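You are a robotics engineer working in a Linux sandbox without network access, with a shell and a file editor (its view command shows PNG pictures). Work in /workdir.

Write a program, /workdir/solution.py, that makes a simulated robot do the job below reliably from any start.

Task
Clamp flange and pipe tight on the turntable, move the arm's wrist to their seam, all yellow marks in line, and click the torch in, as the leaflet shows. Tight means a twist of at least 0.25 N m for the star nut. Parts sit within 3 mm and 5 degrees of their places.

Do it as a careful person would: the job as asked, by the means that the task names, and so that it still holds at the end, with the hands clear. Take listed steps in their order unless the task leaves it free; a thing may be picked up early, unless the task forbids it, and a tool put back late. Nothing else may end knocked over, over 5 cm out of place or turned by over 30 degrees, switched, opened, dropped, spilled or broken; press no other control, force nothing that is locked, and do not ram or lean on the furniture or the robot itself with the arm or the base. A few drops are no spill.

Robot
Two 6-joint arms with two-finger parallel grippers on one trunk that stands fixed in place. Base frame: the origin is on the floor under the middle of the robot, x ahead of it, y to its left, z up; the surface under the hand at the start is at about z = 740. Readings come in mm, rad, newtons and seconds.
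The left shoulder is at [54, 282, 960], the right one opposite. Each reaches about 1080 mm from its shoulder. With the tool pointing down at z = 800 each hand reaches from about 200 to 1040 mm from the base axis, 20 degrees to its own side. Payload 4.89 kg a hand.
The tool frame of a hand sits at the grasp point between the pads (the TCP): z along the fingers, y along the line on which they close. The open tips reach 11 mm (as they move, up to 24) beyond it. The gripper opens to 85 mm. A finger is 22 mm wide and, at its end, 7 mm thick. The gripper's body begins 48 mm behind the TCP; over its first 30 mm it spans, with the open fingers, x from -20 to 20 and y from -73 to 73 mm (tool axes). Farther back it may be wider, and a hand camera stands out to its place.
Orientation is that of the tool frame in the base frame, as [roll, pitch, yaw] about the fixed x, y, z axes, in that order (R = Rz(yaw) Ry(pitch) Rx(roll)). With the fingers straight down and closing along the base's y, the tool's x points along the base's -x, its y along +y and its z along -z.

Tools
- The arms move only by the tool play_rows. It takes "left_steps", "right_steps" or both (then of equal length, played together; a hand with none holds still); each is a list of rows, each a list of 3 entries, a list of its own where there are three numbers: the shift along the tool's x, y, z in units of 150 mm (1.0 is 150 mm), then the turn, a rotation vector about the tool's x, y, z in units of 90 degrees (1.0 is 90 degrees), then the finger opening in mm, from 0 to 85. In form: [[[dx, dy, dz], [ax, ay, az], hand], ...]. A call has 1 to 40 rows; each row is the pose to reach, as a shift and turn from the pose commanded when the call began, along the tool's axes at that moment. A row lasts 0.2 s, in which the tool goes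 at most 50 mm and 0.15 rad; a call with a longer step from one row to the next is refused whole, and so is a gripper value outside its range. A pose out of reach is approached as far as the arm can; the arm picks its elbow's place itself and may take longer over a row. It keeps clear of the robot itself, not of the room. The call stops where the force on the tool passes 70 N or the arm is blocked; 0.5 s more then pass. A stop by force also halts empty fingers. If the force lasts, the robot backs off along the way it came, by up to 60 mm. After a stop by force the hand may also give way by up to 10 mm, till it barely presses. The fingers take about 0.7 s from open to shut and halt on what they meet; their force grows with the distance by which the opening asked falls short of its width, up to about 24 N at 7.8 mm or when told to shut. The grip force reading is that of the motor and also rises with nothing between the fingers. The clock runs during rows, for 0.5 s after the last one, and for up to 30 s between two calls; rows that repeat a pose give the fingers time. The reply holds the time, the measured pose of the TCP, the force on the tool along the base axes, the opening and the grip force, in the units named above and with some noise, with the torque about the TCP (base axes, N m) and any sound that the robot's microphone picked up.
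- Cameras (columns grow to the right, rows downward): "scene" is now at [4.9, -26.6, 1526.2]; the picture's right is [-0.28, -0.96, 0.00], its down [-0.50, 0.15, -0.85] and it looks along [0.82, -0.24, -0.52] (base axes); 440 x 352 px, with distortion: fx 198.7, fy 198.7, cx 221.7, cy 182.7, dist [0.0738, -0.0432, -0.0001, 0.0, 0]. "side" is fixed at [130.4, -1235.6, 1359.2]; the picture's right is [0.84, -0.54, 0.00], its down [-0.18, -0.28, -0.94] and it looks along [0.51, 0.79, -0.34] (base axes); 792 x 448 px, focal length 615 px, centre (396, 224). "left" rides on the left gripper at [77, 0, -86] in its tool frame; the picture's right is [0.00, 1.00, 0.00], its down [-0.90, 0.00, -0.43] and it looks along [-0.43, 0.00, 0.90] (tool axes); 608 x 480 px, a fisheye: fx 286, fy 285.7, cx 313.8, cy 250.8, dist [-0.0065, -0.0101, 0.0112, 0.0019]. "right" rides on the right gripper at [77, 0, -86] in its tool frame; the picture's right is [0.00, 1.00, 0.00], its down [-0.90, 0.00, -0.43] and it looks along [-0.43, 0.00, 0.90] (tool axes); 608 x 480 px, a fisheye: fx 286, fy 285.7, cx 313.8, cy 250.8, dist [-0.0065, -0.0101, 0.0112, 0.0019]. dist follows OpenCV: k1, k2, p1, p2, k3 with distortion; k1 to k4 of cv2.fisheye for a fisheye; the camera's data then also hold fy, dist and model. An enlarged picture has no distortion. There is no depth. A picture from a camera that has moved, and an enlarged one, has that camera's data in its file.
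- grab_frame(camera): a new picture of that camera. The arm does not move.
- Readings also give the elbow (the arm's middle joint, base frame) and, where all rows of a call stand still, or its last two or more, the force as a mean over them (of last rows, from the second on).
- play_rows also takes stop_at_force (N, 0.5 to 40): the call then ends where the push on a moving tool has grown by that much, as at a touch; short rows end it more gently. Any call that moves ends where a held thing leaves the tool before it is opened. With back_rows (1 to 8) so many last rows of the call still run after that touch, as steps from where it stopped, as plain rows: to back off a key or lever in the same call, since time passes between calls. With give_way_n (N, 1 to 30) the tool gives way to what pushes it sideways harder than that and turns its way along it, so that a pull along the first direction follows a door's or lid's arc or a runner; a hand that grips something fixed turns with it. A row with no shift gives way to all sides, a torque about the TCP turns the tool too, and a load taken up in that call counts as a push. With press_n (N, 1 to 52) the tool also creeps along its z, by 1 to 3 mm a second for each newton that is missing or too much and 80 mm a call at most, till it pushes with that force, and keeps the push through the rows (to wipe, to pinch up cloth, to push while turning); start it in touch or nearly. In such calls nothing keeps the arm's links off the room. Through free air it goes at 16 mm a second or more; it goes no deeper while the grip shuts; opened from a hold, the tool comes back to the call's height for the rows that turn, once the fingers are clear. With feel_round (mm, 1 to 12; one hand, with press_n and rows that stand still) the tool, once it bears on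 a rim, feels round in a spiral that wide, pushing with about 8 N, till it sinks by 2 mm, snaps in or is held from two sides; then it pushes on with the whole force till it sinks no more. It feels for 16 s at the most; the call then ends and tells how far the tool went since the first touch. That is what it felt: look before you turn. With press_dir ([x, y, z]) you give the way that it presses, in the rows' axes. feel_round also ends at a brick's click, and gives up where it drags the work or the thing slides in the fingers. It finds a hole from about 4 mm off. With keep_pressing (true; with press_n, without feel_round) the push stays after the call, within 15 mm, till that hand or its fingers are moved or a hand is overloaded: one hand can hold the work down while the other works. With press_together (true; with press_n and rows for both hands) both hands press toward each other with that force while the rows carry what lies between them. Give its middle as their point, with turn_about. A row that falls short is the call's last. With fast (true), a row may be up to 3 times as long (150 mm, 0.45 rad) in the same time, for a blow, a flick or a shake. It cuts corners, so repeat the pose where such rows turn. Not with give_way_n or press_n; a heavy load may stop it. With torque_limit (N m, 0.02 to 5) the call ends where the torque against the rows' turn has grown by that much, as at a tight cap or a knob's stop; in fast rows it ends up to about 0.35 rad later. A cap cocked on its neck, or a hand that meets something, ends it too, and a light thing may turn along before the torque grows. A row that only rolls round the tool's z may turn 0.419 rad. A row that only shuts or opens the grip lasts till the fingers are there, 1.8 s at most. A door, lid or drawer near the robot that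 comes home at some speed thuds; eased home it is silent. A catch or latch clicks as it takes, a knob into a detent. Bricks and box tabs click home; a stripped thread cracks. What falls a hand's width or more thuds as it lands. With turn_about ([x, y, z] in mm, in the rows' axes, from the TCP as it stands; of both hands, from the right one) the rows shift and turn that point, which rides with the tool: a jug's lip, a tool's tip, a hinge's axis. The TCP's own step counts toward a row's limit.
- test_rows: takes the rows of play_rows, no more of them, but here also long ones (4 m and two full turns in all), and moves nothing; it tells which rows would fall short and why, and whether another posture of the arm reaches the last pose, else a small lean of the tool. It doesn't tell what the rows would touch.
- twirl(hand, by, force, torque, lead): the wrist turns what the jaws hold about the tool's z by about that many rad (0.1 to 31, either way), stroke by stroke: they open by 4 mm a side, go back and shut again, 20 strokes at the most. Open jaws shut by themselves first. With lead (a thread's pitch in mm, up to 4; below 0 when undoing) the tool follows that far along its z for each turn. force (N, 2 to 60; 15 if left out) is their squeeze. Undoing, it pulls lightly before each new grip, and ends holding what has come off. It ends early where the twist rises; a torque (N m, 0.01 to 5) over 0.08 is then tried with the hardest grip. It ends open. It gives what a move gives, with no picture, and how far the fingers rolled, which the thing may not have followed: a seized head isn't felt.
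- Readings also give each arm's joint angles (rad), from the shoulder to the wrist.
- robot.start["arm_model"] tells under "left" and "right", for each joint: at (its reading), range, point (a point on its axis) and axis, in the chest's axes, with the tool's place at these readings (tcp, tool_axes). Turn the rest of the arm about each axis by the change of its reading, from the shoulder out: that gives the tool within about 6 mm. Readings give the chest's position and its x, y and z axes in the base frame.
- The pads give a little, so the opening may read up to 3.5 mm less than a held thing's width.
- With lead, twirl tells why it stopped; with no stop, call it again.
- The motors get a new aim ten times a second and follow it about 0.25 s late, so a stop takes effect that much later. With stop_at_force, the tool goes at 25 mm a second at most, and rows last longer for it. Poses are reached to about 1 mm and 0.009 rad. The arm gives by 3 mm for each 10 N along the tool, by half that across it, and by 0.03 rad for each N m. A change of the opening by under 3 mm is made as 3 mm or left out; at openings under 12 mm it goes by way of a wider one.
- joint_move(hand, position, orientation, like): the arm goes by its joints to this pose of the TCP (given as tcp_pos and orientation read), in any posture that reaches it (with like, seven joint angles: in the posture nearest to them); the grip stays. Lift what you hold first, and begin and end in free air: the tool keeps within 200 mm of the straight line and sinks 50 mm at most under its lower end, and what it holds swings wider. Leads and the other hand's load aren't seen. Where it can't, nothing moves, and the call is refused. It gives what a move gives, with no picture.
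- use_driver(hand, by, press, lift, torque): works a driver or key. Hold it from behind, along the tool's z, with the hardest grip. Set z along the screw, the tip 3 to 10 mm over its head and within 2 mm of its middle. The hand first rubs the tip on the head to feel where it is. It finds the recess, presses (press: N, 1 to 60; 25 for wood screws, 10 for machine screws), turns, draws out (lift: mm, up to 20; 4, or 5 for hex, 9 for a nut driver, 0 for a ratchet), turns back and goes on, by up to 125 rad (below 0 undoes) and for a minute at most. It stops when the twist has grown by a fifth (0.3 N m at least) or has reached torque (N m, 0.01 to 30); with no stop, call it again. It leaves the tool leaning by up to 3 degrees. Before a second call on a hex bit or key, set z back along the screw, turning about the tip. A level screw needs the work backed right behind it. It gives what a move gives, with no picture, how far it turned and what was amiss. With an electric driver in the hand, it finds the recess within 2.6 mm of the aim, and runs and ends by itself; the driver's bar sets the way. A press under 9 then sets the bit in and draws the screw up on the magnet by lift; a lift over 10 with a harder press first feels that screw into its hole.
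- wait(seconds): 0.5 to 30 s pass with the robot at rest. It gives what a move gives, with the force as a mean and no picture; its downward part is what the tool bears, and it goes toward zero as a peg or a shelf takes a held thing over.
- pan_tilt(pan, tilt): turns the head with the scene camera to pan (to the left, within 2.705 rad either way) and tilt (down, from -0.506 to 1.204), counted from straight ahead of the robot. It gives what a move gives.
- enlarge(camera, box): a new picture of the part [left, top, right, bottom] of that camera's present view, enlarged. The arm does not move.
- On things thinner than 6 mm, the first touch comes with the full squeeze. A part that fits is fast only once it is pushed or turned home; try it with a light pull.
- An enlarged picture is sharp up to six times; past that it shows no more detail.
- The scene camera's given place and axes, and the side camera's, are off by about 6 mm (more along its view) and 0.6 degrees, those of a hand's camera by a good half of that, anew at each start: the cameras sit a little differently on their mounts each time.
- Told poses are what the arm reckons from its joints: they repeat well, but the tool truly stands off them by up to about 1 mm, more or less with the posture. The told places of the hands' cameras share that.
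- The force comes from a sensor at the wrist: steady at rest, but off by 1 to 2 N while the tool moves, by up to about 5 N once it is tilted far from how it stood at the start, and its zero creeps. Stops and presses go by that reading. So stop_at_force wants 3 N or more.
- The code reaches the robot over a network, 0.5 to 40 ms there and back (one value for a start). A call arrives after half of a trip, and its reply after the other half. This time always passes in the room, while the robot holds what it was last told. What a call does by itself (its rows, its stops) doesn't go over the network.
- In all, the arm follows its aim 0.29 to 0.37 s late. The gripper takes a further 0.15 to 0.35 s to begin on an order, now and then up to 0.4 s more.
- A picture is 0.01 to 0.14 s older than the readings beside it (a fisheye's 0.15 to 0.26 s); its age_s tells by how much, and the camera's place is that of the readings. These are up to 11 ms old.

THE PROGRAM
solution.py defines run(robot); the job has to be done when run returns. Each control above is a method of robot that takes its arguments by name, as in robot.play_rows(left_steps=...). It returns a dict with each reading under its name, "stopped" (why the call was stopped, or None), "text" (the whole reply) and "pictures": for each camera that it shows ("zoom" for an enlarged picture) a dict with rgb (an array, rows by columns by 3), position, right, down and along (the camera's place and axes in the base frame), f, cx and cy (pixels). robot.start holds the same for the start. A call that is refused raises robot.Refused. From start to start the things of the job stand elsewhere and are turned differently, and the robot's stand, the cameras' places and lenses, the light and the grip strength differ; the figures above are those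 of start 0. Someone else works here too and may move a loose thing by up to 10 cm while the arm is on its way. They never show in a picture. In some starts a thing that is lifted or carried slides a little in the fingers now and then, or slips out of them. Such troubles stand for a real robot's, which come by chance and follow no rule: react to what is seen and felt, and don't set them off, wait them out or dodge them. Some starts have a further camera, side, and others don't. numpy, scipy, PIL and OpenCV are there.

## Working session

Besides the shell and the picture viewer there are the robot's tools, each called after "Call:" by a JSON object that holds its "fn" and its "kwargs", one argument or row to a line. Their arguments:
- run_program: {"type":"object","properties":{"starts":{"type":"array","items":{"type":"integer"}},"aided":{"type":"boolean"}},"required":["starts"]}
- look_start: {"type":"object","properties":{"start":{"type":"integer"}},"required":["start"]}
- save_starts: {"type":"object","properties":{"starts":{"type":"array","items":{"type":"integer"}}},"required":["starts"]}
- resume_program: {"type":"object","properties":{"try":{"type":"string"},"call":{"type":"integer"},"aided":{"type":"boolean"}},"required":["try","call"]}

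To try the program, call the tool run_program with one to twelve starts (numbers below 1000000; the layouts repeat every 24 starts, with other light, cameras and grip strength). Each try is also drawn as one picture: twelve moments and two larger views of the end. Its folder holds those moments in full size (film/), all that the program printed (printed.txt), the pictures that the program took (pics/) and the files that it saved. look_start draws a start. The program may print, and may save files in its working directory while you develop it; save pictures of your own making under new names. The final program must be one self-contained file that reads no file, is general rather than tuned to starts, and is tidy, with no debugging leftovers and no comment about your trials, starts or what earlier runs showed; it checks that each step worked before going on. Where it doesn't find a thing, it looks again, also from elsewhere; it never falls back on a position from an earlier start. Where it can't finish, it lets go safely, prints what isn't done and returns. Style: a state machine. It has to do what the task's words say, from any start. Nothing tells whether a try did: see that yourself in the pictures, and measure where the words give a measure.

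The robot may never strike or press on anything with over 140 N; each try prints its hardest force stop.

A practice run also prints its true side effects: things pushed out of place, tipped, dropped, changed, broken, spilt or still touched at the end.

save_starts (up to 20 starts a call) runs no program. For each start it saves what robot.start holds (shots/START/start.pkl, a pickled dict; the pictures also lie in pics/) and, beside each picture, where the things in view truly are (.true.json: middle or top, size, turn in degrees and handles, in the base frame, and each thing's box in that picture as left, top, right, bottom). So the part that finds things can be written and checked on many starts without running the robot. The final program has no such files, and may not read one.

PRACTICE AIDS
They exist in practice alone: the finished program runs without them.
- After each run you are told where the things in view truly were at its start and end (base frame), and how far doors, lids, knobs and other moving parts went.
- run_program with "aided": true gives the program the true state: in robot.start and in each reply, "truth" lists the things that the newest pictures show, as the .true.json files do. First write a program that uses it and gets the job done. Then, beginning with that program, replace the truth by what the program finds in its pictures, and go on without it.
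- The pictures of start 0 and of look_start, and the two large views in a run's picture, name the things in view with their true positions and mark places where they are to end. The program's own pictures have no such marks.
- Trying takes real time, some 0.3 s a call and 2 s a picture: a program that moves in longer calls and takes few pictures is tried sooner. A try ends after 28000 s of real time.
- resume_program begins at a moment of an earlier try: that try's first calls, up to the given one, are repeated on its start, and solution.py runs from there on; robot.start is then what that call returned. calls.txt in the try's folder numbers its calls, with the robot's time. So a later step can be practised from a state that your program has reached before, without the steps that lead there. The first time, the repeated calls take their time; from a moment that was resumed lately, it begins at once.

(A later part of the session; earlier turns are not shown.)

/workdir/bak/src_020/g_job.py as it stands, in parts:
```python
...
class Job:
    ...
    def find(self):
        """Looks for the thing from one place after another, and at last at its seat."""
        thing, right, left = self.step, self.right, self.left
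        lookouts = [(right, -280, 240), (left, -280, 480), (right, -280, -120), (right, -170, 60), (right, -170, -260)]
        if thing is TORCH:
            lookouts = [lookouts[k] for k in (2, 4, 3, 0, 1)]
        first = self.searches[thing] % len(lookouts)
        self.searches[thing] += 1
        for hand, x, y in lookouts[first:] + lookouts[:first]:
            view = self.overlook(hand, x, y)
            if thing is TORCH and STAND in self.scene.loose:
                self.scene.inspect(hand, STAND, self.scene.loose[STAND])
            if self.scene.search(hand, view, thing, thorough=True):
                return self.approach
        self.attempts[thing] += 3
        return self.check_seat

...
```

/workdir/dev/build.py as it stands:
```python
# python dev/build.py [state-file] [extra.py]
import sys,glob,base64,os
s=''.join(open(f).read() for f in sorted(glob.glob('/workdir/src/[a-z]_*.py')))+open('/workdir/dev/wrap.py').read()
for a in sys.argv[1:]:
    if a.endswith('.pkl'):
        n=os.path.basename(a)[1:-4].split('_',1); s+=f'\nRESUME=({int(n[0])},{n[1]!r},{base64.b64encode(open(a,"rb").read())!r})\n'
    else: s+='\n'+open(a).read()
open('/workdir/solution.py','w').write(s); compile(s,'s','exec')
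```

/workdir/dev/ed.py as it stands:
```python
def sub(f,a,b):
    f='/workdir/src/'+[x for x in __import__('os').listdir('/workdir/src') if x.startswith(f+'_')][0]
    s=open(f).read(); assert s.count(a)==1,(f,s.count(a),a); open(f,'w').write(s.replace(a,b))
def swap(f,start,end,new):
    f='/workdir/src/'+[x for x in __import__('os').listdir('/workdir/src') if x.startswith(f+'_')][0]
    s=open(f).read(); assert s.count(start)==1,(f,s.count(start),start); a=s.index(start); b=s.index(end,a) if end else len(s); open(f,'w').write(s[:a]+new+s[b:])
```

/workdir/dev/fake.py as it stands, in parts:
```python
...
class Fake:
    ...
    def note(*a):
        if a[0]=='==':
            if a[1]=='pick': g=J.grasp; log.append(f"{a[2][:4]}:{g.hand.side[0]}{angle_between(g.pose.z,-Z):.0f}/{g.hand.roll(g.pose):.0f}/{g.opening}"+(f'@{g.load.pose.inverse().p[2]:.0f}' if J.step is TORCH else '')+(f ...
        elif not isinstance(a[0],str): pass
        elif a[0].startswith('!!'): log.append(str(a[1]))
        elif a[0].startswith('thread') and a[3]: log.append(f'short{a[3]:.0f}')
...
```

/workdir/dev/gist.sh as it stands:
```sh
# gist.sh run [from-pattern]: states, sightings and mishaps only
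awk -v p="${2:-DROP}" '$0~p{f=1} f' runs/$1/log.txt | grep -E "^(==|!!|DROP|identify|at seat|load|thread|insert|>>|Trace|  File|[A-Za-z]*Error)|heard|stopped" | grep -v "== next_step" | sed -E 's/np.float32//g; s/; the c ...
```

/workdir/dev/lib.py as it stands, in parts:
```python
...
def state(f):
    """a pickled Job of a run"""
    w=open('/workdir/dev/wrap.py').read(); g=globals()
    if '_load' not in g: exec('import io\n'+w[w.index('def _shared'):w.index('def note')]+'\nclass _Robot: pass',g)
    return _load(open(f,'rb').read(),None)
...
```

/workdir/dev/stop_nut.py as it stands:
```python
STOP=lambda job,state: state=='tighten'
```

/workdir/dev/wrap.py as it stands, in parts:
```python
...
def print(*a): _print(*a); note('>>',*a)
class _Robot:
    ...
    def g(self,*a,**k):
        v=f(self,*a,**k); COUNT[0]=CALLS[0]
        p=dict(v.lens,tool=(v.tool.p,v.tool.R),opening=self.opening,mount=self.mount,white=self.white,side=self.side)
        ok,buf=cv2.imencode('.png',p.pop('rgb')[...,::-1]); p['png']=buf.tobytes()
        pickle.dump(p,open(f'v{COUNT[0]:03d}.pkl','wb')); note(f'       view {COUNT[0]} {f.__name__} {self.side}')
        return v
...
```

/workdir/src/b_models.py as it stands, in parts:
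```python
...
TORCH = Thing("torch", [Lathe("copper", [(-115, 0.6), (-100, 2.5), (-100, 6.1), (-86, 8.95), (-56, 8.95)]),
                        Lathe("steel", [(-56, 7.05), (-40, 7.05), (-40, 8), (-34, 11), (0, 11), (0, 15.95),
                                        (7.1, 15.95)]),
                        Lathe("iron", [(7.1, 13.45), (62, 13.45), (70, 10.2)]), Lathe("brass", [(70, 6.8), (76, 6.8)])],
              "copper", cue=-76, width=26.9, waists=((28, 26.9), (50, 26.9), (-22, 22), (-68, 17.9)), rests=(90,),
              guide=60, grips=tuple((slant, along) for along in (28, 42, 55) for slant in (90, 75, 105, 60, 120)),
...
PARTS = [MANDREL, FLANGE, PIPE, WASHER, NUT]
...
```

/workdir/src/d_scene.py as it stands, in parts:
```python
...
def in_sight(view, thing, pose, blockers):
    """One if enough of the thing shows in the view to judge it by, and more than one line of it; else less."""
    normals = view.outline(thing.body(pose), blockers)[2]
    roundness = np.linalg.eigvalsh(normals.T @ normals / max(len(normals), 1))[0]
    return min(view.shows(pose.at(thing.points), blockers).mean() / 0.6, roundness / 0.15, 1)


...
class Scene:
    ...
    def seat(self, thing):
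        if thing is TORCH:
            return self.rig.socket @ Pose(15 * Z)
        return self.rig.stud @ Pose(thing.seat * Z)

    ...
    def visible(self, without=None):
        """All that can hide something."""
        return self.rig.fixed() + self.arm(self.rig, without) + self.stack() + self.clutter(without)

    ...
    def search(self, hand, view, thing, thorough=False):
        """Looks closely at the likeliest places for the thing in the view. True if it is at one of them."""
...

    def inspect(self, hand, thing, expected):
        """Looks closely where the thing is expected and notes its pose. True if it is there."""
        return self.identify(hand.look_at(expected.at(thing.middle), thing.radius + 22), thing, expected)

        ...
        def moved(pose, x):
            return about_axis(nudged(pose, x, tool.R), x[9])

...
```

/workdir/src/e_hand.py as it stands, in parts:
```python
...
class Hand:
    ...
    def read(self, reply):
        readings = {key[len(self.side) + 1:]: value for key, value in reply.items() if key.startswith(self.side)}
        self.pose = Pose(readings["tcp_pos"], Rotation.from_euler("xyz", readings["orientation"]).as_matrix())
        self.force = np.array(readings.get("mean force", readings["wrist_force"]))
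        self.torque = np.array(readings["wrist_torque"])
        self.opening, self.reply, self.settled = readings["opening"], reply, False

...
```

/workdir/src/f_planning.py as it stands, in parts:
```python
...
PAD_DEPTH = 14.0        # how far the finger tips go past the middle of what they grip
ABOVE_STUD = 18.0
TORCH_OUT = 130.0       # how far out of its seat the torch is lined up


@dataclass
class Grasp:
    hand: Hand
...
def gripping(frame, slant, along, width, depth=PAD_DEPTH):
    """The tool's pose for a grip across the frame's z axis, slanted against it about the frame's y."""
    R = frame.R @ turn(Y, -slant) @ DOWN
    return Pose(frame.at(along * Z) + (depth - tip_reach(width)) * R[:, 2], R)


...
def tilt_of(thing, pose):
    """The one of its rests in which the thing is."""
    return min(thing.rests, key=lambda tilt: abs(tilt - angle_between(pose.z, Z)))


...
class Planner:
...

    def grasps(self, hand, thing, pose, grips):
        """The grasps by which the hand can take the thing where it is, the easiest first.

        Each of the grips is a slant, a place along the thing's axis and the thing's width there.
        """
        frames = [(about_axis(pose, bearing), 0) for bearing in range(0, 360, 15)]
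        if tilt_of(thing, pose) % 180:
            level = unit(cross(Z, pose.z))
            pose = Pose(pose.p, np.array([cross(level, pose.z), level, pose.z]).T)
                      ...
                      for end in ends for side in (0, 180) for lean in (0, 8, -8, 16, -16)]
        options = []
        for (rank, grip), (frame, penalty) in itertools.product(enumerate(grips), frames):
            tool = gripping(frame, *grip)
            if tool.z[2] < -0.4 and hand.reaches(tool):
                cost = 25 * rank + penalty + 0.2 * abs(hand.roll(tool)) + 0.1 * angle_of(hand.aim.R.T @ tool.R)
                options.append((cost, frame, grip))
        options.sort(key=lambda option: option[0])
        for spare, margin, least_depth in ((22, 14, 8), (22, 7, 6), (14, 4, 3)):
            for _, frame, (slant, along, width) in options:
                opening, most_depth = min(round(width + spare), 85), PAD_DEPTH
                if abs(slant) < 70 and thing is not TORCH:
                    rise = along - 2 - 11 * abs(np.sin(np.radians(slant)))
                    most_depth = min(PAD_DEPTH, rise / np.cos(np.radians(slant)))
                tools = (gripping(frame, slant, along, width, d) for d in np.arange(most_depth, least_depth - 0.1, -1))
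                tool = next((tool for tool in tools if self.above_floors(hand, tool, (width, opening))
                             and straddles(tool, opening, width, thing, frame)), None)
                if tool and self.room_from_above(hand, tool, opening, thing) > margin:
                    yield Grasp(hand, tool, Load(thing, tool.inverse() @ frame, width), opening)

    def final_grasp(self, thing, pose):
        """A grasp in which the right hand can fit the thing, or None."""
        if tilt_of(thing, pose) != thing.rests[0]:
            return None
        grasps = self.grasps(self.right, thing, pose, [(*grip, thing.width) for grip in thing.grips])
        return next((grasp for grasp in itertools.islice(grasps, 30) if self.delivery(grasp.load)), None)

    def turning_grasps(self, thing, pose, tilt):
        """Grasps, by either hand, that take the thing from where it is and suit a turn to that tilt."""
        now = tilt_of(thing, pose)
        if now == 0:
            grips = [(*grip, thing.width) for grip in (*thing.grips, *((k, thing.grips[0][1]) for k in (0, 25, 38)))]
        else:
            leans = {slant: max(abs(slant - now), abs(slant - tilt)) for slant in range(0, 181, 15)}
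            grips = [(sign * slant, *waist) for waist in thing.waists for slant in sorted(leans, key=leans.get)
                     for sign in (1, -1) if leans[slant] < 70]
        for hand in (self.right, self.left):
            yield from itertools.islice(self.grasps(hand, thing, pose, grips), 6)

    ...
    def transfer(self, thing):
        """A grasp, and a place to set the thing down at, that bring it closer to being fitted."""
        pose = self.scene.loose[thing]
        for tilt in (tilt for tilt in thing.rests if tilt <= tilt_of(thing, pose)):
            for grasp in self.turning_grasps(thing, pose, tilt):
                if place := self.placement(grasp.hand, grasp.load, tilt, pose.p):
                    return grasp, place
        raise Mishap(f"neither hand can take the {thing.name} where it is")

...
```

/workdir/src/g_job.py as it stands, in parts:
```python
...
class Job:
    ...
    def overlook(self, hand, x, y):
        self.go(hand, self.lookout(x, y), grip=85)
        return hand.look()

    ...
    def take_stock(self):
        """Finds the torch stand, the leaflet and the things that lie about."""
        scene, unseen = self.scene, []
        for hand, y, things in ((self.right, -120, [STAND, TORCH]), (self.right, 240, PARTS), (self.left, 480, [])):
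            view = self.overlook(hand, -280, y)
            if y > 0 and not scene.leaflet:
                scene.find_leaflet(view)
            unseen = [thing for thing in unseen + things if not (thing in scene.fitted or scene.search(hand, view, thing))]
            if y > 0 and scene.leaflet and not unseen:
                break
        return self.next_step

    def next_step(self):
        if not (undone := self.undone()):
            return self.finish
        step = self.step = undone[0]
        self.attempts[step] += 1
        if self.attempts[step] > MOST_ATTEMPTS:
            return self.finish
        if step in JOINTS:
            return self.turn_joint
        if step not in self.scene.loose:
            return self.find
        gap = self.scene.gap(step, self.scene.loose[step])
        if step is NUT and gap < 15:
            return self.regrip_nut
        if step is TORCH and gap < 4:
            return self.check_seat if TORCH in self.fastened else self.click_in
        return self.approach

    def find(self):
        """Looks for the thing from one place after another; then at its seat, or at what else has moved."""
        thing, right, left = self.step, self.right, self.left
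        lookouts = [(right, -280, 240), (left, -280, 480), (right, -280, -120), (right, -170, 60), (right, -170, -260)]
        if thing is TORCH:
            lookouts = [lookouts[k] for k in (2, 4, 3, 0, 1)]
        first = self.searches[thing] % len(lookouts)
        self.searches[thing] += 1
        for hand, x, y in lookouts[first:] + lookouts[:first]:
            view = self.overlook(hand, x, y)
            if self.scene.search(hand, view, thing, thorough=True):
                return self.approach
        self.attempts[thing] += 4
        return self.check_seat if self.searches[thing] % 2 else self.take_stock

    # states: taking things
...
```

Call:
{"fn": "run_program", "kwargs": {
  "starts": [12,13,15,17,1,4,22,23]
}}

```text
start 12: the program ran to its end; ended at 543 s after 310 calls; force stops 0; side effects: tp nut is still touched; picture: runs/023_start12/film.png
truly, at the start (base frame, mm): copper mandrel middle [713.0, -50.0, 758.0], turned -82.0 degrees; steel flange middle [837.0, -97.0, 746.0], turned -119.0 degrees; pipe stub middle [659.0, -267.0, 765.0], turned -170.0 degrees; brass clamp washer middle [689.0, 37.0, 745.0], turned -82.0 degrees; star nut middle [915.0, 114.0, 755.0], turned 130.0 degrees; teaching torch middle [752.0, -740.0, 756.0], turned 72.0 degrees; forearm middle [788.0, -452.0, 910.0], turned to 45.0 degrees (shut 15.0, open 120.0); wrist middle [743.0, -512.0, 901.0], turned to 0.0 degrees (shut 0.0, open 60.0); upper arm middle [855.0, -440.0, 945.0], turned to 90.0 degrees (shut -15.0, open 105.0)
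truly, at the end (base frame, mm): copper mandrel middle [820.0, -230.0, 825.0], turned -105.0 degrees; steel flange middle [820.0, -230.0, 821.0], turned 146.0 degrees; pipe stub middle [821.0, -230.0, 852.0], turned -166.0 degrees; brass clamp washer middle [820.0, -230.0, 882.0], turned -57.0 degrees; star nut middle [820.0, -230.0, 911.0], turned 75.0 degrees; teaching torch middle [752.0, -740.0, 756.0], turned 72.0 degrees; upper arm middle [855.0, -440.0, 945.0], turned to 90.0 degrees (shut -15.0, open 105.0); forearm middle [788.0, -452.0, 910.0], turned to 45.0 degrees (shut 15.0, open 120.0); wrist middle [743.0, -512.0, 901.0], turned to 0.0 degrees (shut 0.0, open 60.0); leaflet middle [1113.0, -51.0, 873.0], turned -77.0 degrees
truly, parts that move: forearm turns from 15 (shut) to 120 (open) degrees: 45 at the start, 45 to 45 on the way, 45 at the end; wrist turns from 0 (shut) to 60 (open) degrees: 0 at the start, 0 to 0 on the way, 0 at the end; upper arm turns from -15 (shut) to 105 (open) degrees: 90 at the start, 90 to 90 on the way, 90 at the end
stopped

start 13: the program ran to its end; ended at 956 s after 392 calls; force stops 0; side effects: none; picture: runs/023_start13/film.png
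truly, at the start (base frame, mm): copper mandrel middle [747.0, 86.0, 758.0], turned 79.0 degrees; steel flange middle [684.0, -47.0, 746.0], turned 135.0 degrees; pipe stub middle [947.0, 198.0, 765.0], turned 121.0 degrees; brass clamp washer middle [901.0, 71.0, 745.0], turned -89.0 degrees; star nut middle [866.0, 153.0, 755.0], turned 3.0 degrees; teaching torch middle [1032.0, -304.0, 756.0], turned 94.0 degrees; wrist middle [743.0, -362.0, 901.0], turned to 0.0 degrees (shut 0.0, open 60.0); forearm middle [788.0, -302.0, 910.0], turned to 45.0 degrees (shut 15.0, open 120.0); upper arm middle [856.0, -290.0, 945.0], turned to 90.0 degrees (shut -15.0, open 105.0)
truly, at the end (base frame, mm): copper mandrel middle [820.0, -80.0, 825.0], turned 55.0 degrees; steel flange middle [820.0, -80.0, 821.0], turned 134.0 degrees; pipe stub middle [868.0, 141.0, 765.0], turned 112.0 degrees; brass clamp washer middle [901.0, 71.0, 745.0], turned -89.0 degrees; star nut middle [917.0, 146.0, 760.0], turned 43.0 degrees; teaching torch middle [1032.0, -304.0, 756.0], turned 94.0 degrees; wrist middle [743.0, -362.0, 901.0], turned to 0.0 degrees (shut 0.0, open 60.0); forearm middle [788.0, -302.0, 910.0], turned to 45.0 degrees (shut 15.0, open 120.0); upper arm middle [856.0, -290.0, 945.0], turned to 90.0 degrees (shut -15.0, open 105.0)
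truly, parts that move: wrist turns from 0 (shut) to 60 (open) degrees: 0 at the start, 0 to 0 on the way, 0 at the end; forearm turns from 15 (shut) to 120 (open) degrees: 45 at the start, 45 to 45 on the way, 45 at the end; upper arm turns from -15 (shut) to 105 (open) degrees: 90 at the start, 90 to 90 on the way, 90 at the end
Not done: pipe, washer, star nut, wrist, forearm, upper arm, torch
end: attempts {'mandrel': 5, 'flange': 3, 'pipe': 29}

start 15: the program ran to its end; ended at 481 s after 266 calls; force stops 0; side effects: tp nut is still touched; picture: runs/023_start15/film.png
truly, at the start (base frame, mm): copper mandrel middle [887.0, 233.0, 758.0], turned 88.0 degrees; steel flange middle [663.0, -19.0, 746.0], turned 101.0 degrees; pipe stub middle [977.0, 154.0, 765.0], turned -169.0 degrees; brass clamp washer middle [695.0, 176.0, 745.0], turned 95.0 degrees; star nut middle [821.0, 5.0, 755.0], turned 166.0 degrees; teaching torch middle [874.0, -625.0, 756.0], turned 141.0 degrees; forearm middle [788.0, -352.0, 910.0], turned to 45.0 degrees (shut 15.0, open 120.0); wrist middle [743.0, -412.0, 901.0], turned to 0.0 degrees (shut 0.0, open 60.0); upper arm middle [856.0, -340.0, 945.0], turned to 90.0 degrees (shut -15.0, open 105.0)
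truly, at the end (base frame, mm): copper mandrel middle [820.0, -130.0, 825.0], turned 66.0 degrees; steel flange middle [820.0, -131.0, 821.0], turned 85.0 degrees; pipe stub middle [820.0, -130.0, 852.0], turned 174.0 degrees; brass clamp washer middle [820.0, -130.0, 882.0], turned -150.0 degrees; star nut middle [820.0, -130.0, 911.0], turned -65.0 degrees; teaching torch middle [874.0, -625.0, 756.0], turned 141.0 degrees; upper arm middle [856.0, -340.0, 945.0], turned to 90.0 degrees (shut -15.0, open 105.0); forearm middle [788.0, -352.0, 910.0], turned to 45.0 degrees (shut 15.0, open 120.0); wrist middle [743.0, -412.0, 901.0], turned to 0.0 degrees (shut 0.0, open 60.0); leaflet middle [1173.0, -85.0, 873.0], turned -98.0 degrees
truly, parts that move: forearm turns from 15 (shut) to 120 (open) degrees: 45 at the start, 45 to 45 on the way, 45 at the end; wrist turns from 0 (shut) to 60 (open) degrees: 0 at the start, 0 to 0 on the way, 0 at the end; upper arm turns from -15 (shut) to 105 (open) degrees: 90 at the start, 90 to 90 on the way, 90 at the end
stopped

start 17: the program ran to its end; ended at 526 s after 235 calls; force stops 0; side effects: none; picture: runs/023_start17/film.png
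truly, at the start (base frame, mm): copper mandrel middle [877.0, 28.0, 758.0], turned 98.0 degrees; steel flange middle [816.0, 171.0, 746.0], turned -164.0 degrees; pipe stub middle [668.0, -207.0, 765.0], turned -103.0 degrees; brass clamp washer middle [774.0, 10.0, 745.0], turned -159.0 degrees; star nut middle [924.0, 204.0, 755.0], turned -12.0 degrees; teaching torch middle [945.0, -457.0, 756.0], turned 93.0 degrees; wrist middle [743.0, -412.0, 901.0], turned to 0.0 degrees (shut 0.0, open 60.0); forearm middle [788.0, -352.0, 910.0], turned to 45.0 degrees (shut 15.0, open 120.0); upper arm middle [856.0, -340.0, 945.0], turned to 90.0 degrees (shut -15.0, open 105.0)
truly, at the end (base frame, mm): copper mandrel middle [820.0, -130.0, 825.0], turned -158.0 degrees; steel flange middle [821.0, -130.0, 821.0], turned -170.0 degrees; pipe stub middle [752.0, -162.0, 775.0], turned -110.0 degrees; brass clamp washer middle [774.0, 10.0, 745.0], turned -159.0 degrees; star nut middle [924.0, 204.0, 755.0], turned -12.0 degrees; teaching torch middle [945.0, -457.0, 756.0], turned 93.0 degrees; wrist middle [743.0, -412.0, 901.0], turned to 0.0 degrees (shut 0.0, open 60.0); forearm middle [788.0, -352.0, 910.0], turned to 45.0 degrees (shut 15.0, open 120.0); upper arm middle [856.0, -340.0, 945.0], turned to 90.0 degrees (shut -15.0, open 105.0)
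truly, parts that move: wrist turns from 0 (shut) to 60 (open) degrees: 0 at the start, 0 to 0 on the way, 0 at the end; forearm turns from 15 (shut) to 120 (open) degrees: 45 at the start, 45 to 45 on the way, 45 at the end; upper arm turns from -15 (shut) to 105 (open) degrees: 90 at the start, 90 to 90 on the way, 90 at the end
Not done: pipe, washer, star nut, wrist, forearm, upper arm, torch
end: attempts {'mandrel': 7, 'flange': 3, 'pipe': 25}

start 1: the program ran to its end; ended at 496 s after 266 calls; force stops 0; side effects: tp nut is still touched; tp mandrel was dropped, not set down; tp washer was dropped, not set down; tp pipe was dropped, not set down; picture: runs/023_start1/film.png
truly, at the start (base frame, mm): copper mandrel middle [844.0, 55.0, 758.0], turned 43.0 degrees; steel flange middle [728.0, 75.0, 746.0], turned 124.0 degrees; pipe stub middle [939.0, 47.0, 765.0], turned 107.0 degrees; brass clamp washer middle [722.0, 191.0, 745.0], turned 83.0 degrees; star nut middle [872.0, 166.0, 755.0], turned -170.0 degrees; teaching torch middle [908.0, -583.0, 756.0], turned -143.0 degrees; wrist middle [743.0, -412.0, 901.0], turned to 0.0 degrees (shut 0.0, open 60.0); forearm middle [788.0, -352.0, 910.0], turned to 45.0 degrees (shut 15.0, open 120.0); upper arm middle [856.0, -340.0, 945.0], turned to 90.0 degrees (shut -15.0, open 105.0)
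truly, at the end (base frame, mm): copper mandrel middle [820.0, -130.0, 825.0], turned 35.0 degrees; steel flange middle [820.0, -130.0, 821.0], turned 143.0 degrees; pipe stub middle [820.0, -130.0, 852.0], turned 67.0 degrees; brass clamp washer middle [820.0, -130.0, 882.0], turned 135.0 degrees; star nut middle [820.0, -130.0, 911.0], turned 146.0 degrees; teaching torch middle [908.0, -583.0, 756.0], turned -143.0 degrees; upper arm middle [856.0, -340.0, 945.0], turned to 90.0 degrees (shut -15.0, open 105.0); forearm middle [788.0, -352.0, 910.0], turned to 45.0 degrees (shut 15.0, open 120.0); wrist middle [743.0, -412.0, 901.0], turned to 0.0 degrees (shut 0.0, open 60.0); leaflet middle [1151.0, 78.0, 873.0], turned -97.0 degrees
truly, parts that move: wrist turns from 0 (shut) to 60 (open) degrees: 0 at the start, 0 to 0 on the way, 0 at the end; forearm turns from 15 (shut) to 120 (open) degrees: 45 at the start, 45 to 45 on the way, 45 at the end; upper arm turns from -15 (shut) to 105 (open) degrees: 90 at the start, 90 to 90 on the way, 90 at the end
stopped

start 4: the program ran to its end; ended at 635 s after 302 calls; force stops 0; side effects: tp nut is still touched; tp pipe was dropped, not set down; tp mandrel was dropped, not set down; tp flange was dropped, not set down; tp washer was dropped, not set down; picture: runs/023_start4/film.png
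truly, at the start (base frame, mm): copper mandrel middle [753.0, 144.0, 758.0], turned 108.0 degrees; steel flange middle [715.0, -36.0, 746.0], turned -85.0 degrees; pipe stub middle [884.0, 116.0, 765.0], turned -170.0 degrees; brass clamp washer middle [786.0, 217.0, 745.0], turned 154.0 degrees; star nut middle [751.0, 35.0, 755.0], turned 14.0 degrees; teaching torch middle [777.0, -596.0, 756.0], turned -115.0 degrees; wrist middle [793.0, -362.0, 901.0], turned to 0.0 degrees (shut 0.0, open 60.0); forearm middle [838.0, -302.0, 910.0], turned to 45.0 degrees (shut 15.0, open 120.0); upper arm middle [906.0, -290.0, 945.0], turned to 90.0 degrees (shut -15.0, open 105.0)
truly, at the end (base frame, mm): copper mandrel middle [870.0, -80.0, 825.0], turned 64.0 degrees; steel flange middle [869.0, -81.0, 821.0], turned -15.0 degrees; pipe stub middle [870.0, -81.0, 852.0], turned -82.0 degrees; brass clamp washer middle [870.0, -80.0, 882.0], turned -163.0 degrees; star nut middle [870.0, -80.0, 911.0], turned 85.0 degrees; teaching torch middle [777.0, -596.0, 756.0], turned -115.0 degrees; upper arm middle [906.0, -290.0, 945.0], turned to 90.0 degrees (shut -15.0, open 105.0); forearm middle [838.0, -302.0, 910.0], turned to 45.0 degrees (shut 15.0, open 120.0); wrist middle [793.0, -362.0, 901.0], turned to 0.0 degrees (shut 0.0, open 60.0); leaflet middle [1112.0, 87.0, 873.0], turned -73.0 degrees
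truly, parts that move: wrist turns from 0 (shut) to 60 (open) degrees: 0 at the start, 0 to 0 on the way, 0 at the end; forearm turns from 15 (shut) to 120 (open) degrees: 45 at the start, 45 to 45 on the way, 45 at the end; upper arm turns from -15 (shut) to 105 (open) degrees: 90 at the start, 90 to 90 on the way, 90 at the end
stopped

start 22: the program ran to its end; ended at 475 s after 295 calls; force stops 0; side effects: tp washer on the floor; picture: runs/023_start22/film.png
truly, at the start (base frame, mm): copper mandrel middle [670.0, -58.0, 758.0], turned 59.0 degrees; steel flange middle [663.0, 79.0, 746.0], turned 112.0 degrees; pipe stub middle [713.0, 232.0, 765.0], turned 146.0 degrees; brass clamp washer middle [804.0, 71.0, 745.0], turned 162.0 degrees; star nut middle [780.0, 226.0, 755.0], turned 71.0 degrees; teaching torch middle [761.0, -454.0, 756.0], turned -151.0 degrees; forearm middle [788.0, -352.0, 910.0], turned to 45.0 degrees (shut 15.0, open 120.0); wrist middle [743.0, -412.0, 901.0], turned to 0.0 degrees (shut 0.0, open 60.0); upper arm middle [856.0, -340.0, 945.0], turned to 90.0 degrees (shut -15.0, open 105.0)
truly, at the end (base frame, mm): copper mandrel middle [820.0, -130.0, 825.0], turned 59.0 degrees; steel flange middle [820.0, -130.0, 821.0], turned -46.0 degrees; pipe stub middle [820.0, -130.0, 852.0], turned 135.0 degrees; brass clamp washer middle [2255.0, 3351.0, 5.0], turned 92.0 degrees; star nut middle [780.0, 226.0, 755.0], turned 71.0 degrees; teaching torch middle [761.0, -454.0, 756.0], turned -151.0 degrees; wrist middle [743.0, -412.0, 901.0], turned to 0.0 degrees (shut 0.0, open 60.0); forearm middle [788.0, -352.0, 910.0], turned to 45.0 degrees (shut 15.0, open 120.0); upper arm middle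 [856.0, -340.0, 945.0], turned to 90.0 degrees (shut -15.0, open 105.0)
truly, parts that move: forearm turns from 15 (shut) to 120 (open) degrees: 45 at the start, 45 to 45 on the way, 45 at the end; wrist turns from 0 (shut) to 60 (open) degrees: 0 at the start, 0 to 0 on the way, 0 at the end; upper arm turns from -15 (shut) to 105 (open) degrees: 90 at the start, 90 to 90 on the way, 90 at the end
Not done: washer, star nut, wrist, forearm, upper arm, torch
end: attempts {'mandrel': 3, 'flange': 3, 'pipe': 3, 'washer': 27}

start 23: the program ran to its end; ended at 414 s after 234 calls; force stops 0; side effects: tp nut is still touched; picture: runs/023_start23/film.png
truly, at the start (base frame, mm): copper mandrel middle [662.0, -44.0, 758.0], turned -78.0 degrees; steel flange middle [743.0, 28.0, 746.0], turned 71.0 degrees; pipe stub middle [817.0, 227.0, 765.0], turned -131.0 degrees; brass clamp washer middle [786.0, 163.0, 745.0], turned 102.0 degrees; star nut middle [651.0, 103.0, 755.0], turned -65.0 degrees; teaching torch middle [927.0, -559.0, 756.0], turned -112.0 degrees; forearm middle [788.0, -352.0, 910.0], turned to 45.0 degrees (shut 15.0, open 120.0); wrist middle [743.0, -412.0, 901.0], turned to 0.0 degrees (shut 0.0, open 60.0); upper arm middle [856.0, -340.0, 945.0], turned to 90.0 degrees (shut -15.0, open 105.0)
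truly, at the end (base frame, mm): copper mandrel middle [820.0, -130.0, 825.0], turned -89.0 degrees; steel flange middle [820.0, -131.0, 821.0], turned 108.0 degrees; pipe stub middle [819.0, -130.0, 852.0], turned -131.0 degrees; brass clamp washer middle [820.0, -130.0, 882.0], turned 92.0 degrees; star nut middle [820.0, -130.0, 911.0], turned -154.0 degrees; teaching torch middle [927.0, -559.0, 756.0], turned -112.0 degrees; upper arm middle [856.0, -340.0, 945.0], turned to 90.0 degrees (shut -15.0, open 105.0); forearm middle [788.0, -352.0, 910.0], turned to 45.0 degrees (shut 15.0, open 120.0); wrist middle [743.0, -412.0, 901.0], turned to 0.0 degrees (shut 0.0, open 60.0); leaflet middle [1103.0, 28.0, 873.0], turned -77.0 degrees
truly, parts that move: forearm turns from 15 (shut) to 120 (open) degrees: 45 at the start, 45 to 45 on the way, 45 at the end; wrist turns from 0 (shut) to 60 (open) degrees: 0 at the start, 0 to 0 on the way, 0 at the end; upper arm turns from -15 (shut) to 105 (open) degrees: 90 at the start, 90 to 90 on the way, 90 at the end
stopped
```

```bash
cd /workdir && bash dev/gist.sh 023_start13 "DROP pipe" 170 | head -90; echo ------; bash dev/gist.sh 023_start17 "DROP pipe" 170 | head -40
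```

```text
DROP pipe row 3 of 7 [851.2 130.  103.2]
!! mishap the pipe slipped out
== recover pipe call 152
== find pipe call 154
identify pipe [0.95] none at [923.8 -36.  748. ]
identify pipe [0.95] none at [923.8 -36.5 748. ]
identify pipe [0.95] none at [913.8 -36.  748. ]
identify pipe [0.95] none at [ 765.8 -310.   748. ]
identify pipe [0.95] none at [915.8 -52.  748. ]
identify pipe [0.95] none at [755.8 -26.5 748. ]
identify pipe [0.95] none at [767.8 -12.  748. ]
identify pipe [0.95] none at [901.8 -42.  748. ]
identify pipe [0.95] none at [580.8 285.5 740. ]
identify pipe [0.95] none at [581.8 361.5 740. ]
identify pipe [0.95] none at [ 921.8 -320.   748. ]
identify pipe [0.95] none at [763.8 -44.  748. ]
identify pipe [0.95] none at [ 915.8 -322.   748. ]
identify pipe [0.95] none at [ 580.8 -531.5  740. ]
identify pipe [0.95] none at [763.8 -44.5 748. ]
identify pipe [0.95] none at [919.8 -44.  748. ]
identify pipe [0.95] none at [913.8 -36.  748. ]
identify pipe [0.95] none at [ 915.8 -258.   748. ]
identify pipe [0.95] none at [ 912.8 -258.5  748. ]
identify pipe [0.95] none at [ 913.8 -258.   748. ]
identify pipe [0.95] none at [ 807.8 -148.   748. ]
identify pipe [0.95] none at [ 931.8 -324.   748. ]
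identify pipe [0.95] none at [767.8 -88.  748. ]
identify pipe [0.95] none at [ 799.8 -138.   748. ]
identify pipe [0.95] none at [ 805.8 -152.   748. ]
== check_seat pipe call 197
at seat pipe 0.4 [-0.1 -0.   9.1] [0.006, 0.007, 1.0]
at seat pipe 0.71 [ 4.7 -8.9  7.4] [-0.166, -0.307, 0.937]
== find pipe call 200
identify pipe [0.95] none at [769.8 -14.  748. ]
identify pipe [0.95] none at [769.8 -13.5 748. ]
identify pipe [0.95] none at [922.8 -23.5 748. ]
identify pipe [0.95] none at [921.8 -22.  748. ]
identify pipe [0.95] none at [579.8 358.5 740. ]
identify pipe [1.19] [870.2 142.9 740. ] [-0.  0.  1.]
== approach pipe call 214
!! mishap neither hand can take the pipe where it is
== recover pipe call 214
== find pipe call 214
identify pipe [0.95] none at [ 923.8 -320.   748. ]
identify pipe [0.95] none at [ 909.8 -320.   748. ]
identify pipe [0.95] none at [ 581.8 -532.5  740. ]
identify pipe [0.95] none at [765.8 -42.  748. ]
identify pipe [0.95] none at [ 581.8 -212.5  740. ]
identify pipe [0.95] none at [925.8 -48.  748. ]
identify pipe [0.95] none at [913.8 -36.  748. ]
identify pipe [0.95] none at [ 913.8 -256.   748. ]
identify pipe [0.95] none at [ 914.8 -258.5  748. ]
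identify pipe [0.95] none at [913.8 -28.  748. ]
identify pipe [0.95] none at [ 807.8 -148.   748. ]
identify pipe [0.95] none at [ 929.8 -324.   748. ]
identify pipe [0.95] none at [767.8 -88.  748. ]
identify pipe [0.95] none at [ 769.8 -334.   748. ]
identify pipe [0.95] none at [ 799.8 -138.   748. ]
identify pipe [0.95] none at [923.8 -36.  748. ]
identify pipe [0.95] none at [913.8 -36.  748. ]
identify pipe [0.95] none at [902.8 -30.5 748. ]
identify pipe [0.95] none at [909.8 -44.  748. ]
identify pipe [0.95] none at [581.8 128.5 740. ]
identify pipe [0.95] none at [922.8 -21.5 748. ]
identify pipe [0.95] none at [769.8 -14.  748. ]
identify pipe [0.95] none at [923.8 -22.  748. ]
identify pipe [0.95] none at [769.8 -13.5 748. ]
identify pipe [0.95] none at [909.8 -12.  748. ]
== check_seat pipe call 255
at seat pipe 0.41 [-0.4  0.2 10.4] [-0.002, 0.012, 1.0]
at seat pipe 0.61 [ 1.7 -4.3 16.8] [-0.21, 0.154, 0.965]
== find pipe call 259
identify pipe [0.95] none at [915.8 -36.  748. ]
identify pipe [0.95] none at [ 913.8 -256.   748. ]
identify pipe [0.95] none at [915.8 -24.  748. ]
identify pipe [0.95] none at [ 913.8 -258.   748. ]
identify pipe [0.95] none at [ 912.8 -256.5  748. ]
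identify pipe [0.95] none at [ 933.8 -324.   748. ]
identify pipe [0.95] none at [ 807.8 -146.   748. ]
identify pipe [0.95] none at [ 799.8 -136.   748. ]
identify pipe [0.95] none at [ 805.8 -152.   748. ]
identify pipe [0.95] none at [ 771.8 -334.   748. ]
identify pipe [0.95] none at [921.8 -37.5 748. ]
identify pipe [0.95] none at [921.8 -38.  748. ]
identify pipe [0.95] none at [903.8 -30.  748. ]
identify pipe [0.95] none at [581.8 121.5 740. ]
identify pipe [0.95] none at [ 763.8 -308.   748. ]
identify pipe [0.95] none at [769.8 -14.  748. ]
identify pipe [0.95] none at [769.8 -13.5 748. ]
identify pipe [0.95] none at [579.8 358.5 740. ]
------
DROP pipe row 3 of 10 [ 742.5 -168.9  171.6]
179  309.3 r [ 781.  -148.9  205.2] z [0.2, 0.04, -0.98] q6 -1 F [-0.9 -0.3 -1. ] op 56.0 heard: thud
!! mishap the pipe slipped out
== recover pipe call 180
== check_seat pipe call 182
at seat pipe 0.32 [0.3 0.1 8.8] [-0.007, 0.001, 1.0]
at seat pipe 0.61 [ 8.2 -7.8 12.1] [-0.13, -0.214, 0.968]
== find pipe call 185
identify pipe [1.45] [ 753.3 -161.7  748. ] [ 0. -0.  1.]
== approach pipe call 189
!! mishap neither hand can take the pipe where it is
== recover pipe call 189
== find pipe call 189
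identify pipe [1.36] [ 752.8 -162.7  748. ] [ 0. -0.  1.]
== approach pipe call 194
!! mishap neither hand can take the pipe where it is
== recover pipe call 194
== find pipe call 194
identify pipe [1.44] [ 753.6 -159.7  748. ] [ 0. -0.  1.]
== approach pipe call 199
!! mishap neither hand can take the pipe where it is
== recover pipe call 199
== find pipe call 199
identify pipe [1.43] [ 753.3 -160.6  748. ] [ 0. -0.  1.]
== approach pipe call 203
!! mishap neither hand can take the pipe where it is
== recover pipe call 203
== find pipe call 203
identify pipe [1.33] [ 753.1 -158.5  748. ] [ 0. -0.  1.]
== approach pipe call 207
!! mishap neither hand can take the pipe where it is
== recover pipe call 207
== find pipe call 207
identify pipe [1.44] [ 753.7 -161.6  748. ] [ 0. -0.  1.]
== approach pipe call 211
!! mishap neither hand can take the pipe where it is
== recover pipe call 211
== find pipe call 211
identify pipe [1.38] [ 752.8 -162.7  748. ] [ 0. -0.  1.]
== approach pipe call 216
```

```bash
cd /workdir && export OMP_NUM_THREADS=1 && python - <<'E'
exec(open('dev/ed.py').read())
sub('g','''        """Looks for the thing from one place after another; then at its seat, or at what else has moved."""''','''        """Looks for the thing from one place after another, and at last at its seat."""''')
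sub('g','''        return self.check_seat if self.searches[thing] % 2 else self.take_stock
''','''        return self.check_seat
''')
sub('g','''            view = self.overlook(hand, x, y)
            if self.scene.search(hand, view, thing, thorough=True):''','''            view = self.overlook(hand, x, y)
            self.scene.review(hand, view)
            if self.scene.search(hand, view, thing, thorough=True):''')
sub('g','''            unseen = [thing for thing in unseen + things if not (thing in scene.fitted or scene.search(hand, view, thing))]''','''            unseen = [thing for thing in unseen + things if not scene.search(hand, view, thing)]''')
sub('d','''    def inspect(self, hand, thing, expected):''','''    def review(self, hand, view):
        """Sees whether the parts in the view still lie where they did, and looks anew for those that don't."""
        for part, pose in list(self.loose.items()):
            if part in PARTS and in_sight(view, part, pose, self.visible(without=part)) == 1:
                del self.loose[part]
                if not self.inspect(hand, part, pose):
                    self.search(hand, view, part, thorough=True)

    def inspect(self, hand, thing, expected):''')
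swap('f','        for spare, margin, least_depth in','                tool = next((tool','''        for spare, margin, depths in CARE:
            for _, frame, (slant, along, width) in options:
                opening, most_depth = min(round(width + spare), 85), depths[0]
                if abs(slant) < 70 and thing is not TORCH:
                    rise = along - 2 - 11 * abs(np.sin(np.radians(slant)))
                    most_depth = min(most_depth, rise / np.cos(np.radians(slant)))
                tools = (gripping(frame, slant, along, width, d) for d in np.arange(most_depth, depths[1] - 0.1, -1))
''')
sub('f','''TORCH_OUT = 130.0       # how far out of its seat the torch is lined up
''','''TORCH_OUT = 130.0       # how far out of its seat the torch is lined up

# From roomy to cramped: the fingers' spare opening, the room round the hand, and the range of the tips' depth.
CARE = [(22, 14, (PAD_DEPTH, 8)), (22, 7, (PAD_DEPTH, 6)), (14, 4, (PAD_DEPTH, 3)), (10, 1.5, (7, 3))]
''')
E
cat > dev/t54.py <<'E'
exec(open('/workdir/dev/lib.py').read())
import time
J=state(sys.argv[1]); t=J.step; t0=time.time(); g=J.planner.final_grasp(t,J.scene.loose[t]); place=None
if not g: g,place=J.planner.transfer(t)
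print(g.hand.side,g.pose.p,g.pose.z,g.opening,place and place.p,time.time()-t0)
E
python dev/t54.py runs/023_start17/s189_approach.pkl; python dev/t54.py runs/023_start17/s194_approach.pkl; python dev/t54.py runs/023_start17/s199_approach.pkl; sed -n '/def straddles/,/^def tilt_of/p' src/f_planning.py
```

```text
right [ 749.88 -161.71  797.98] [ 0.21 -0.   -0.98] 44 None 0.7244076728820801
right [ 749.38 -162.69  797.97] [ 0.21 -0.   -0.98] 44 None 0.7073488235473633
right [ 750.19 -159.69  797.98] [ 0.21 -0.   -0.98] 44 None 0.6868844032287598
def straddles(tool, opening, width, thing, pose):
    """Whether the fingers come down past the thing and shut to that width without meeting the rest of it."""
    def gap(opening, rise):
        hand = tool.shifted(rise * Z)
        return min(clearance(pose.at(thing.points), placed(fingers(round(opening)), hand), 3),
                   clearance(hand.at(hand_cloud(round(opening))), thing.body(pose), 3))

    return gap(width + 4, 0) > 0 and all(gap(opening, rise) > 2.5 for rise in (0, 10, 20, 35))


def tilt_of(thing, pose):
```

```bash
cd /workdir && export OMP_NUM_THREADS=1 && python - <<'E'
exec(open('dev/ed.py').read())
sub('f','''# From roomy to cramped: the fingers' spare opening, the room round the hand, and the range of the tips' depth.
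CARE = [(22, 14, (PAD_DEPTH, 8)), (22, 7, (PAD_DEPTH, 6)), (14, 4, (PAD_DEPTH, 3)), (10, 1.5, (7, 3))]
''','''# What a grasp is allowed: the fingers' spare opening, the room round the hand, and the range of the tips' depth.
ROOMY = [(22, 14, (PAD_DEPTH, 8)), (22, 7, (PAD_DEPTH, 6)), (14, 4, (PAD_DEPTH, 3))]
CRAMPED = [(10, 1.5, (7, 3))]
''')
sub('f','def grasps(self, hand, thing, pose, grips):','def grasps(self, hand, thing, pose, grips, allowances=ROOMY):')
sub('f','for spare, margin, depths in CARE:','for spare, margin, depths in allowances:')
sub('f','def turning_grasps(self, thing, pose, tilt):','def turning_grasps(self, thing, pose, tilt, allowances=ROOMY):')
sub('f','self.grasps(hand, thing, pose, grips), 6)','self.grasps(hand, thing, pose, grips, allowances), 6)')
sub('f','''        for tilt in (tilt for tilt in thing.rests if tilt <= tilt_of(thing, pose)):
            for grasp in self.turning_grasps(thing, pose, tilt):''','''        tilts = [tilt for tilt in thing.rests if tilt <= tilt_of(thing, pose)]
        for allowances, tilt in itertools.product((ROOMY, CRAMPED), tilts):
            for grasp in self.turning_grasps(thing, pose, tilt, allowances):''')
E
python dev/t54.py runs/023_start17/s189_approach.pkl; python dev/t54.py runs/023_start17/s194_approach.pkl;  grep -n "DROP pipe" -A6 runs/023_start17/log.txt | cut -c1-100;  grep -n "DROP pipe" -A8 runs/023_start13/log.txt | cut -c1-100; python dev/build.py dev/stop_nut.py runs/023_start17/s185_find.pkl
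```

```text
right [ 749.88 -161.71  797.98] [ 0.21 -0.   -0.98] 44 [ 671.24 -145.63  789.5 ] 3.351618528366089
right [ 749.38 -162.69  797.97] [ 0.21 -0.   -0.98] 44 [ 671.24 -145.63  789.5 ] 3.381538152694702
263:DROP pipe row 3 of 10 [ 742.5 -168.9  171.6]
264-179  309.3 r [ 781.  -148.9  205.2] z [0.2, 0.04, -0.98] q6 -1 F [-0.9 -0.3 -1. ] T [0.06, -0.17
265-180  311.0 r [ 780.8 -149.   205.2] z [0.2, 0.04, -0.98] q6 -1 F [-0.9 -0.4 -1. ] T [0.07, -0.12
266-!! mishap the pipe slipped out
267-== recover pipe call 180
268-181  312.5 r [ 780.8 -148.9  205.2] z [0.2, 0.04, -0.98] q6 -1 F [-0.9 -0.4 -1. ] T [0.09, -0.19
269-182  314.8 r [ 772.6 -151.1  244.3] z [0.2, 0.04, -0.98] q6 -1 F [ 0.  -0.4 -0.8] T [0.07, -0.01
221:DROP pipe row 3 of 7 [851.2 130.  103.2]
222-151  262.8 l [802.4  96.  102.8] z [0.18, -0.09, -0.98] q6 12 F [ 0.4  0.  -0.6] T [0.01, 0.06, 
223-152  264.4 l [802.5  95.9 102.9] z [0.18, -0.09, -0.98] q6 12 F [ 0.3  0.1 -0.4] T [0.03, 0.01, 
224-!! mishap the pipe slipped out
225-== recover pipe call 152
226-153  265.9 l [802.5  95.9 102.8] z [0.18, -0.09, -0.98] q6 12 F [ 0.3  0.2 -0.3] T [0.01, 0.02, 
227-154  268.1 l [795.1  99.9 142.1] z [0.18, -0.09, -0.98] q6 12 F [ 0.3  0.2 -1.2] T [-0.03, 0.0, 
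228-== next_step pipe call 154
229-== find pipe call 154
```

Call:
{"fn": "resume_program", "kwargs": {
  "try": "023_start17",
  "call": 185
}}

```text
start 17: the program ran to its end; ended at 459 s after 76 calls; force stops 0; side effects: tp nut is still touched; picture: runs/024_start17/film.png
truly, at the start (base frame, mm): copper mandrel middle [877.0, 28.0, 758.0], turned 98.0 degrees; steel flange middle [816.0, 171.0, 746.0], turned -164.0 degrees; pipe stub middle [668.0, -207.0, 765.0], turned -103.0 degrees; brass clamp washer middle [774.0, 10.0, 745.0], turned -159.0 degrees; star nut middle [924.0, 204.0, 755.0], turned -12.0 degrees; teaching torch middle [945.0, -457.0, 756.0], turned 93.0 degrees; wrist middle [743.0, -412.0, 901.0], turned to 0.0 degrees (shut 0.0, open 60.0); forearm middle [788.0, -352.0, 910.0], turned to 45.0 degrees (shut 15.0, open 120.0); upper arm middle [856.0, -340.0, 945.0], turned to 90.0 degrees (shut -15.0, open 105.0)
truly, at the end (base frame, mm): copper mandrel middle [820.0, -130.0, 825.0], turned -158.0 degrees; steel flange middle [820.0, -130.0, 821.0], turned -170.0 degrees; pipe stub middle [820.0, -130.0, 852.0], turned -115.0 degrees; brass clamp washer middle [820.0, -130.0, 882.0], turned -164.0 degrees; star nut middle [820.0, -130.0, 911.0], turned -50.0 degrees; teaching torch middle [945.0, -457.0, 756.0], turned 93.0 degrees; upper arm middle [856.0, -340.0, 945.0], turned to 90.0 degrees (shut -15.0, open 105.0); forearm middle [788.0, -352.0, 910.0], turned to 45.0 degrees (shut 15.0, open 120.0); wrist middle [743.0, -412.0, 901.0], turned to 0.0 degrees (shut 0.0, open 60.0); leaflet middle [1136.0, 56.0, 873.0], turned -91.0 degrees
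truly, parts that move: wrist turns from 0 (shut) to 60 (open) degrees: 0 at the start, 0 to 0 on the way, 0 at the end; forearm turns from 15 (shut) to 120 (open) degrees: 45 at the start, 45 to 45 on the way, 45 at the end; upper arm turns from -15 (shut) to 105 (open) degrees: 90 at the start, 90 to 90 on the way, 90 at the end
stopped
```

```bash
cd /workdir && python dev/build.py dev/stop_nut.py runs/023_start13/s154_find.pkl
```

```text
(no output)
```

Call:
{"fn": "resume_program", "kwargs": {
  "try": "023_start13",
  "call": 154
}}

```text
start 13: the program ran to its end; ended at 425 s after 82 calls; force stops 0; side effects: tp nut is still touched; picture: runs/025_start13/film.png
truly, at the start (base frame, mm): copper mandrel middle [747.0, 86.0, 758.0], turned 79.0 degrees; steel flange middle [684.0, -47.0, 746.0], turned 135.0 degrees; pipe stub middle [947.0, 198.0, 765.0], turned 121.0 degrees; brass clamp washer middle [901.0, 71.0, 745.0], turned -89.0 degrees; star nut middle [866.0, 153.0, 755.0], turned 3.0 degrees; teaching torch middle [1032.0, -304.0, 756.0], turned 94.0 degrees; wrist middle [743.0, -362.0, 901.0], turned to 0.0 degrees (shut 0.0, open 60.0); forearm middle [788.0, -302.0, 910.0], turned to 45.0 degrees (shut 15.0, open 120.0); upper arm middle [856.0, -290.0, 945.0], turned to 90.0 degrees (shut -15.0, open 105.0)
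truly, at the end (base frame, mm): copper mandrel middle [820.0, -80.0, 825.0], turned 55.0 degrees; steel flange middle [820.0, -80.0, 821.0], turned 134.0 degrees; pipe stub middle [820.0, -80.0, 852.0], turned 92.0 degrees; brass clamp washer middle [820.0, -80.0, 882.0], turned -94.0 degrees; star nut middle [820.0, -80.0, 911.0], turned 25.0 degrees; teaching torch middle [1032.0, -304.0, 756.0], turned 94.0 degrees; upper arm middle [856.0, -290.0, 945.0], turned to 90.0 degrees (shut -15.0, open 105.0); forearm middle [788.0, -302.0, 910.0], turned to 45.0 degrees (shut 15.0, open 120.0); wrist middle [743.0, -362.0, 901.0], turned to 0.0 degrees (shut 0.0, open 60.0); leaflet middle [1131.0, 39.0, 873.0], turned -85.0 degrees
truly, parts that move: wrist turns from 0 (shut) to 60 (open) degrees: 0 at the start, 0 to 0 on the way, 0 at the end; forearm turns from 15 (shut) to 120 (open) degrees: 45 at the start, 45 to 45 on the way, 45 at the end; upper arm turns from -15 (shut) to 105 (open) degrees: 90 at the start, 90 to 90 on the way, 90 at the end
stopped
```

```bash
cd /workdir && cp -r src bak/src_025 && cat > dev/final.py <<'E'
# writes the final program: the sources without the development notes
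import ast,glob,sys
s=''.join(open(f).read() for f in sorted(glob.glob('/workdir/src/[a-z]_*.py'))); L=s.split('\n'); drop=set()
for n in ast.walk(ast.parse(s)):
    if isinstance(n,ast.Expr) and isinstance(n.value,ast.Call) and getattr(n.value.func,'id',None)=='note': drop|=set(range(n.lineno-1,n.end_lineno))
s='\n'.join(l for i,l in enumerate(L) if i not in drop); compile(s,'s','exec'); assert 'note(' not in s
open(sys.argv[1],'w').write(s)
for i,l in enumerate(s.split('\n')):
    if len(l)>120: print('long',i+1,len(l),l.strip()[:70])
t=ast.parse(s); import re,collections
words=collections.Counter(re.findall(r'\w+',s))
for n in ast.walk(t):
    name=n.name if isinstance(n,(ast.FunctionDef,ast.ClassDef)) else n.id if isinstance(n,ast.Name) else n.attr if isinstance(n,ast.Attribute) and isinstance(n.ctx,ast.Store) else None
    if name and words[name]==1 and not (isinstance(n,ast.Name) and isinstance(n.ctx,ast.Load)): print('used once',name,n.lineno)
for f in ast.walk(t):
    if isinstance(f,ast.FunctionDef):
        st={n.id for n in ast.walk(f) if isinstance(n,ast.Name) and isinstance(n.ctx,ast.Store)}|{a.arg for a in f.args.args}|{h.name for h in ast.walk(f) if isinstance(h,ast.ExceptHandler) and h.name}; ld={n.id for n in ast.walk(f) if isinstance(n,ast.Name) and isinstance(n.ctx,ast.Load)}
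        if u:=st-ld-{'_','self'}: print('unused in',f.name,u)
print(len(s.split('\n')),'lines')
E
python dev/final.py my/final.py; python dev/build.py
```

```text
long 454 121 return {name: np.float32(cv2.inRange(shade, *np.array(limits, float).T
long 1153 127 ways = (hand.rolled(on_bench(pose.p + k * shift * back, height), turn(
long 1340 132 others + [item for item in self.scene.arm(bent) if item[0] not in (joi
used once __matmul__ 67
used once hinges 403
unused in edges {'eye'}
unused in run {'mishap'}
unused in lift {'axis'}
1764 lines
```

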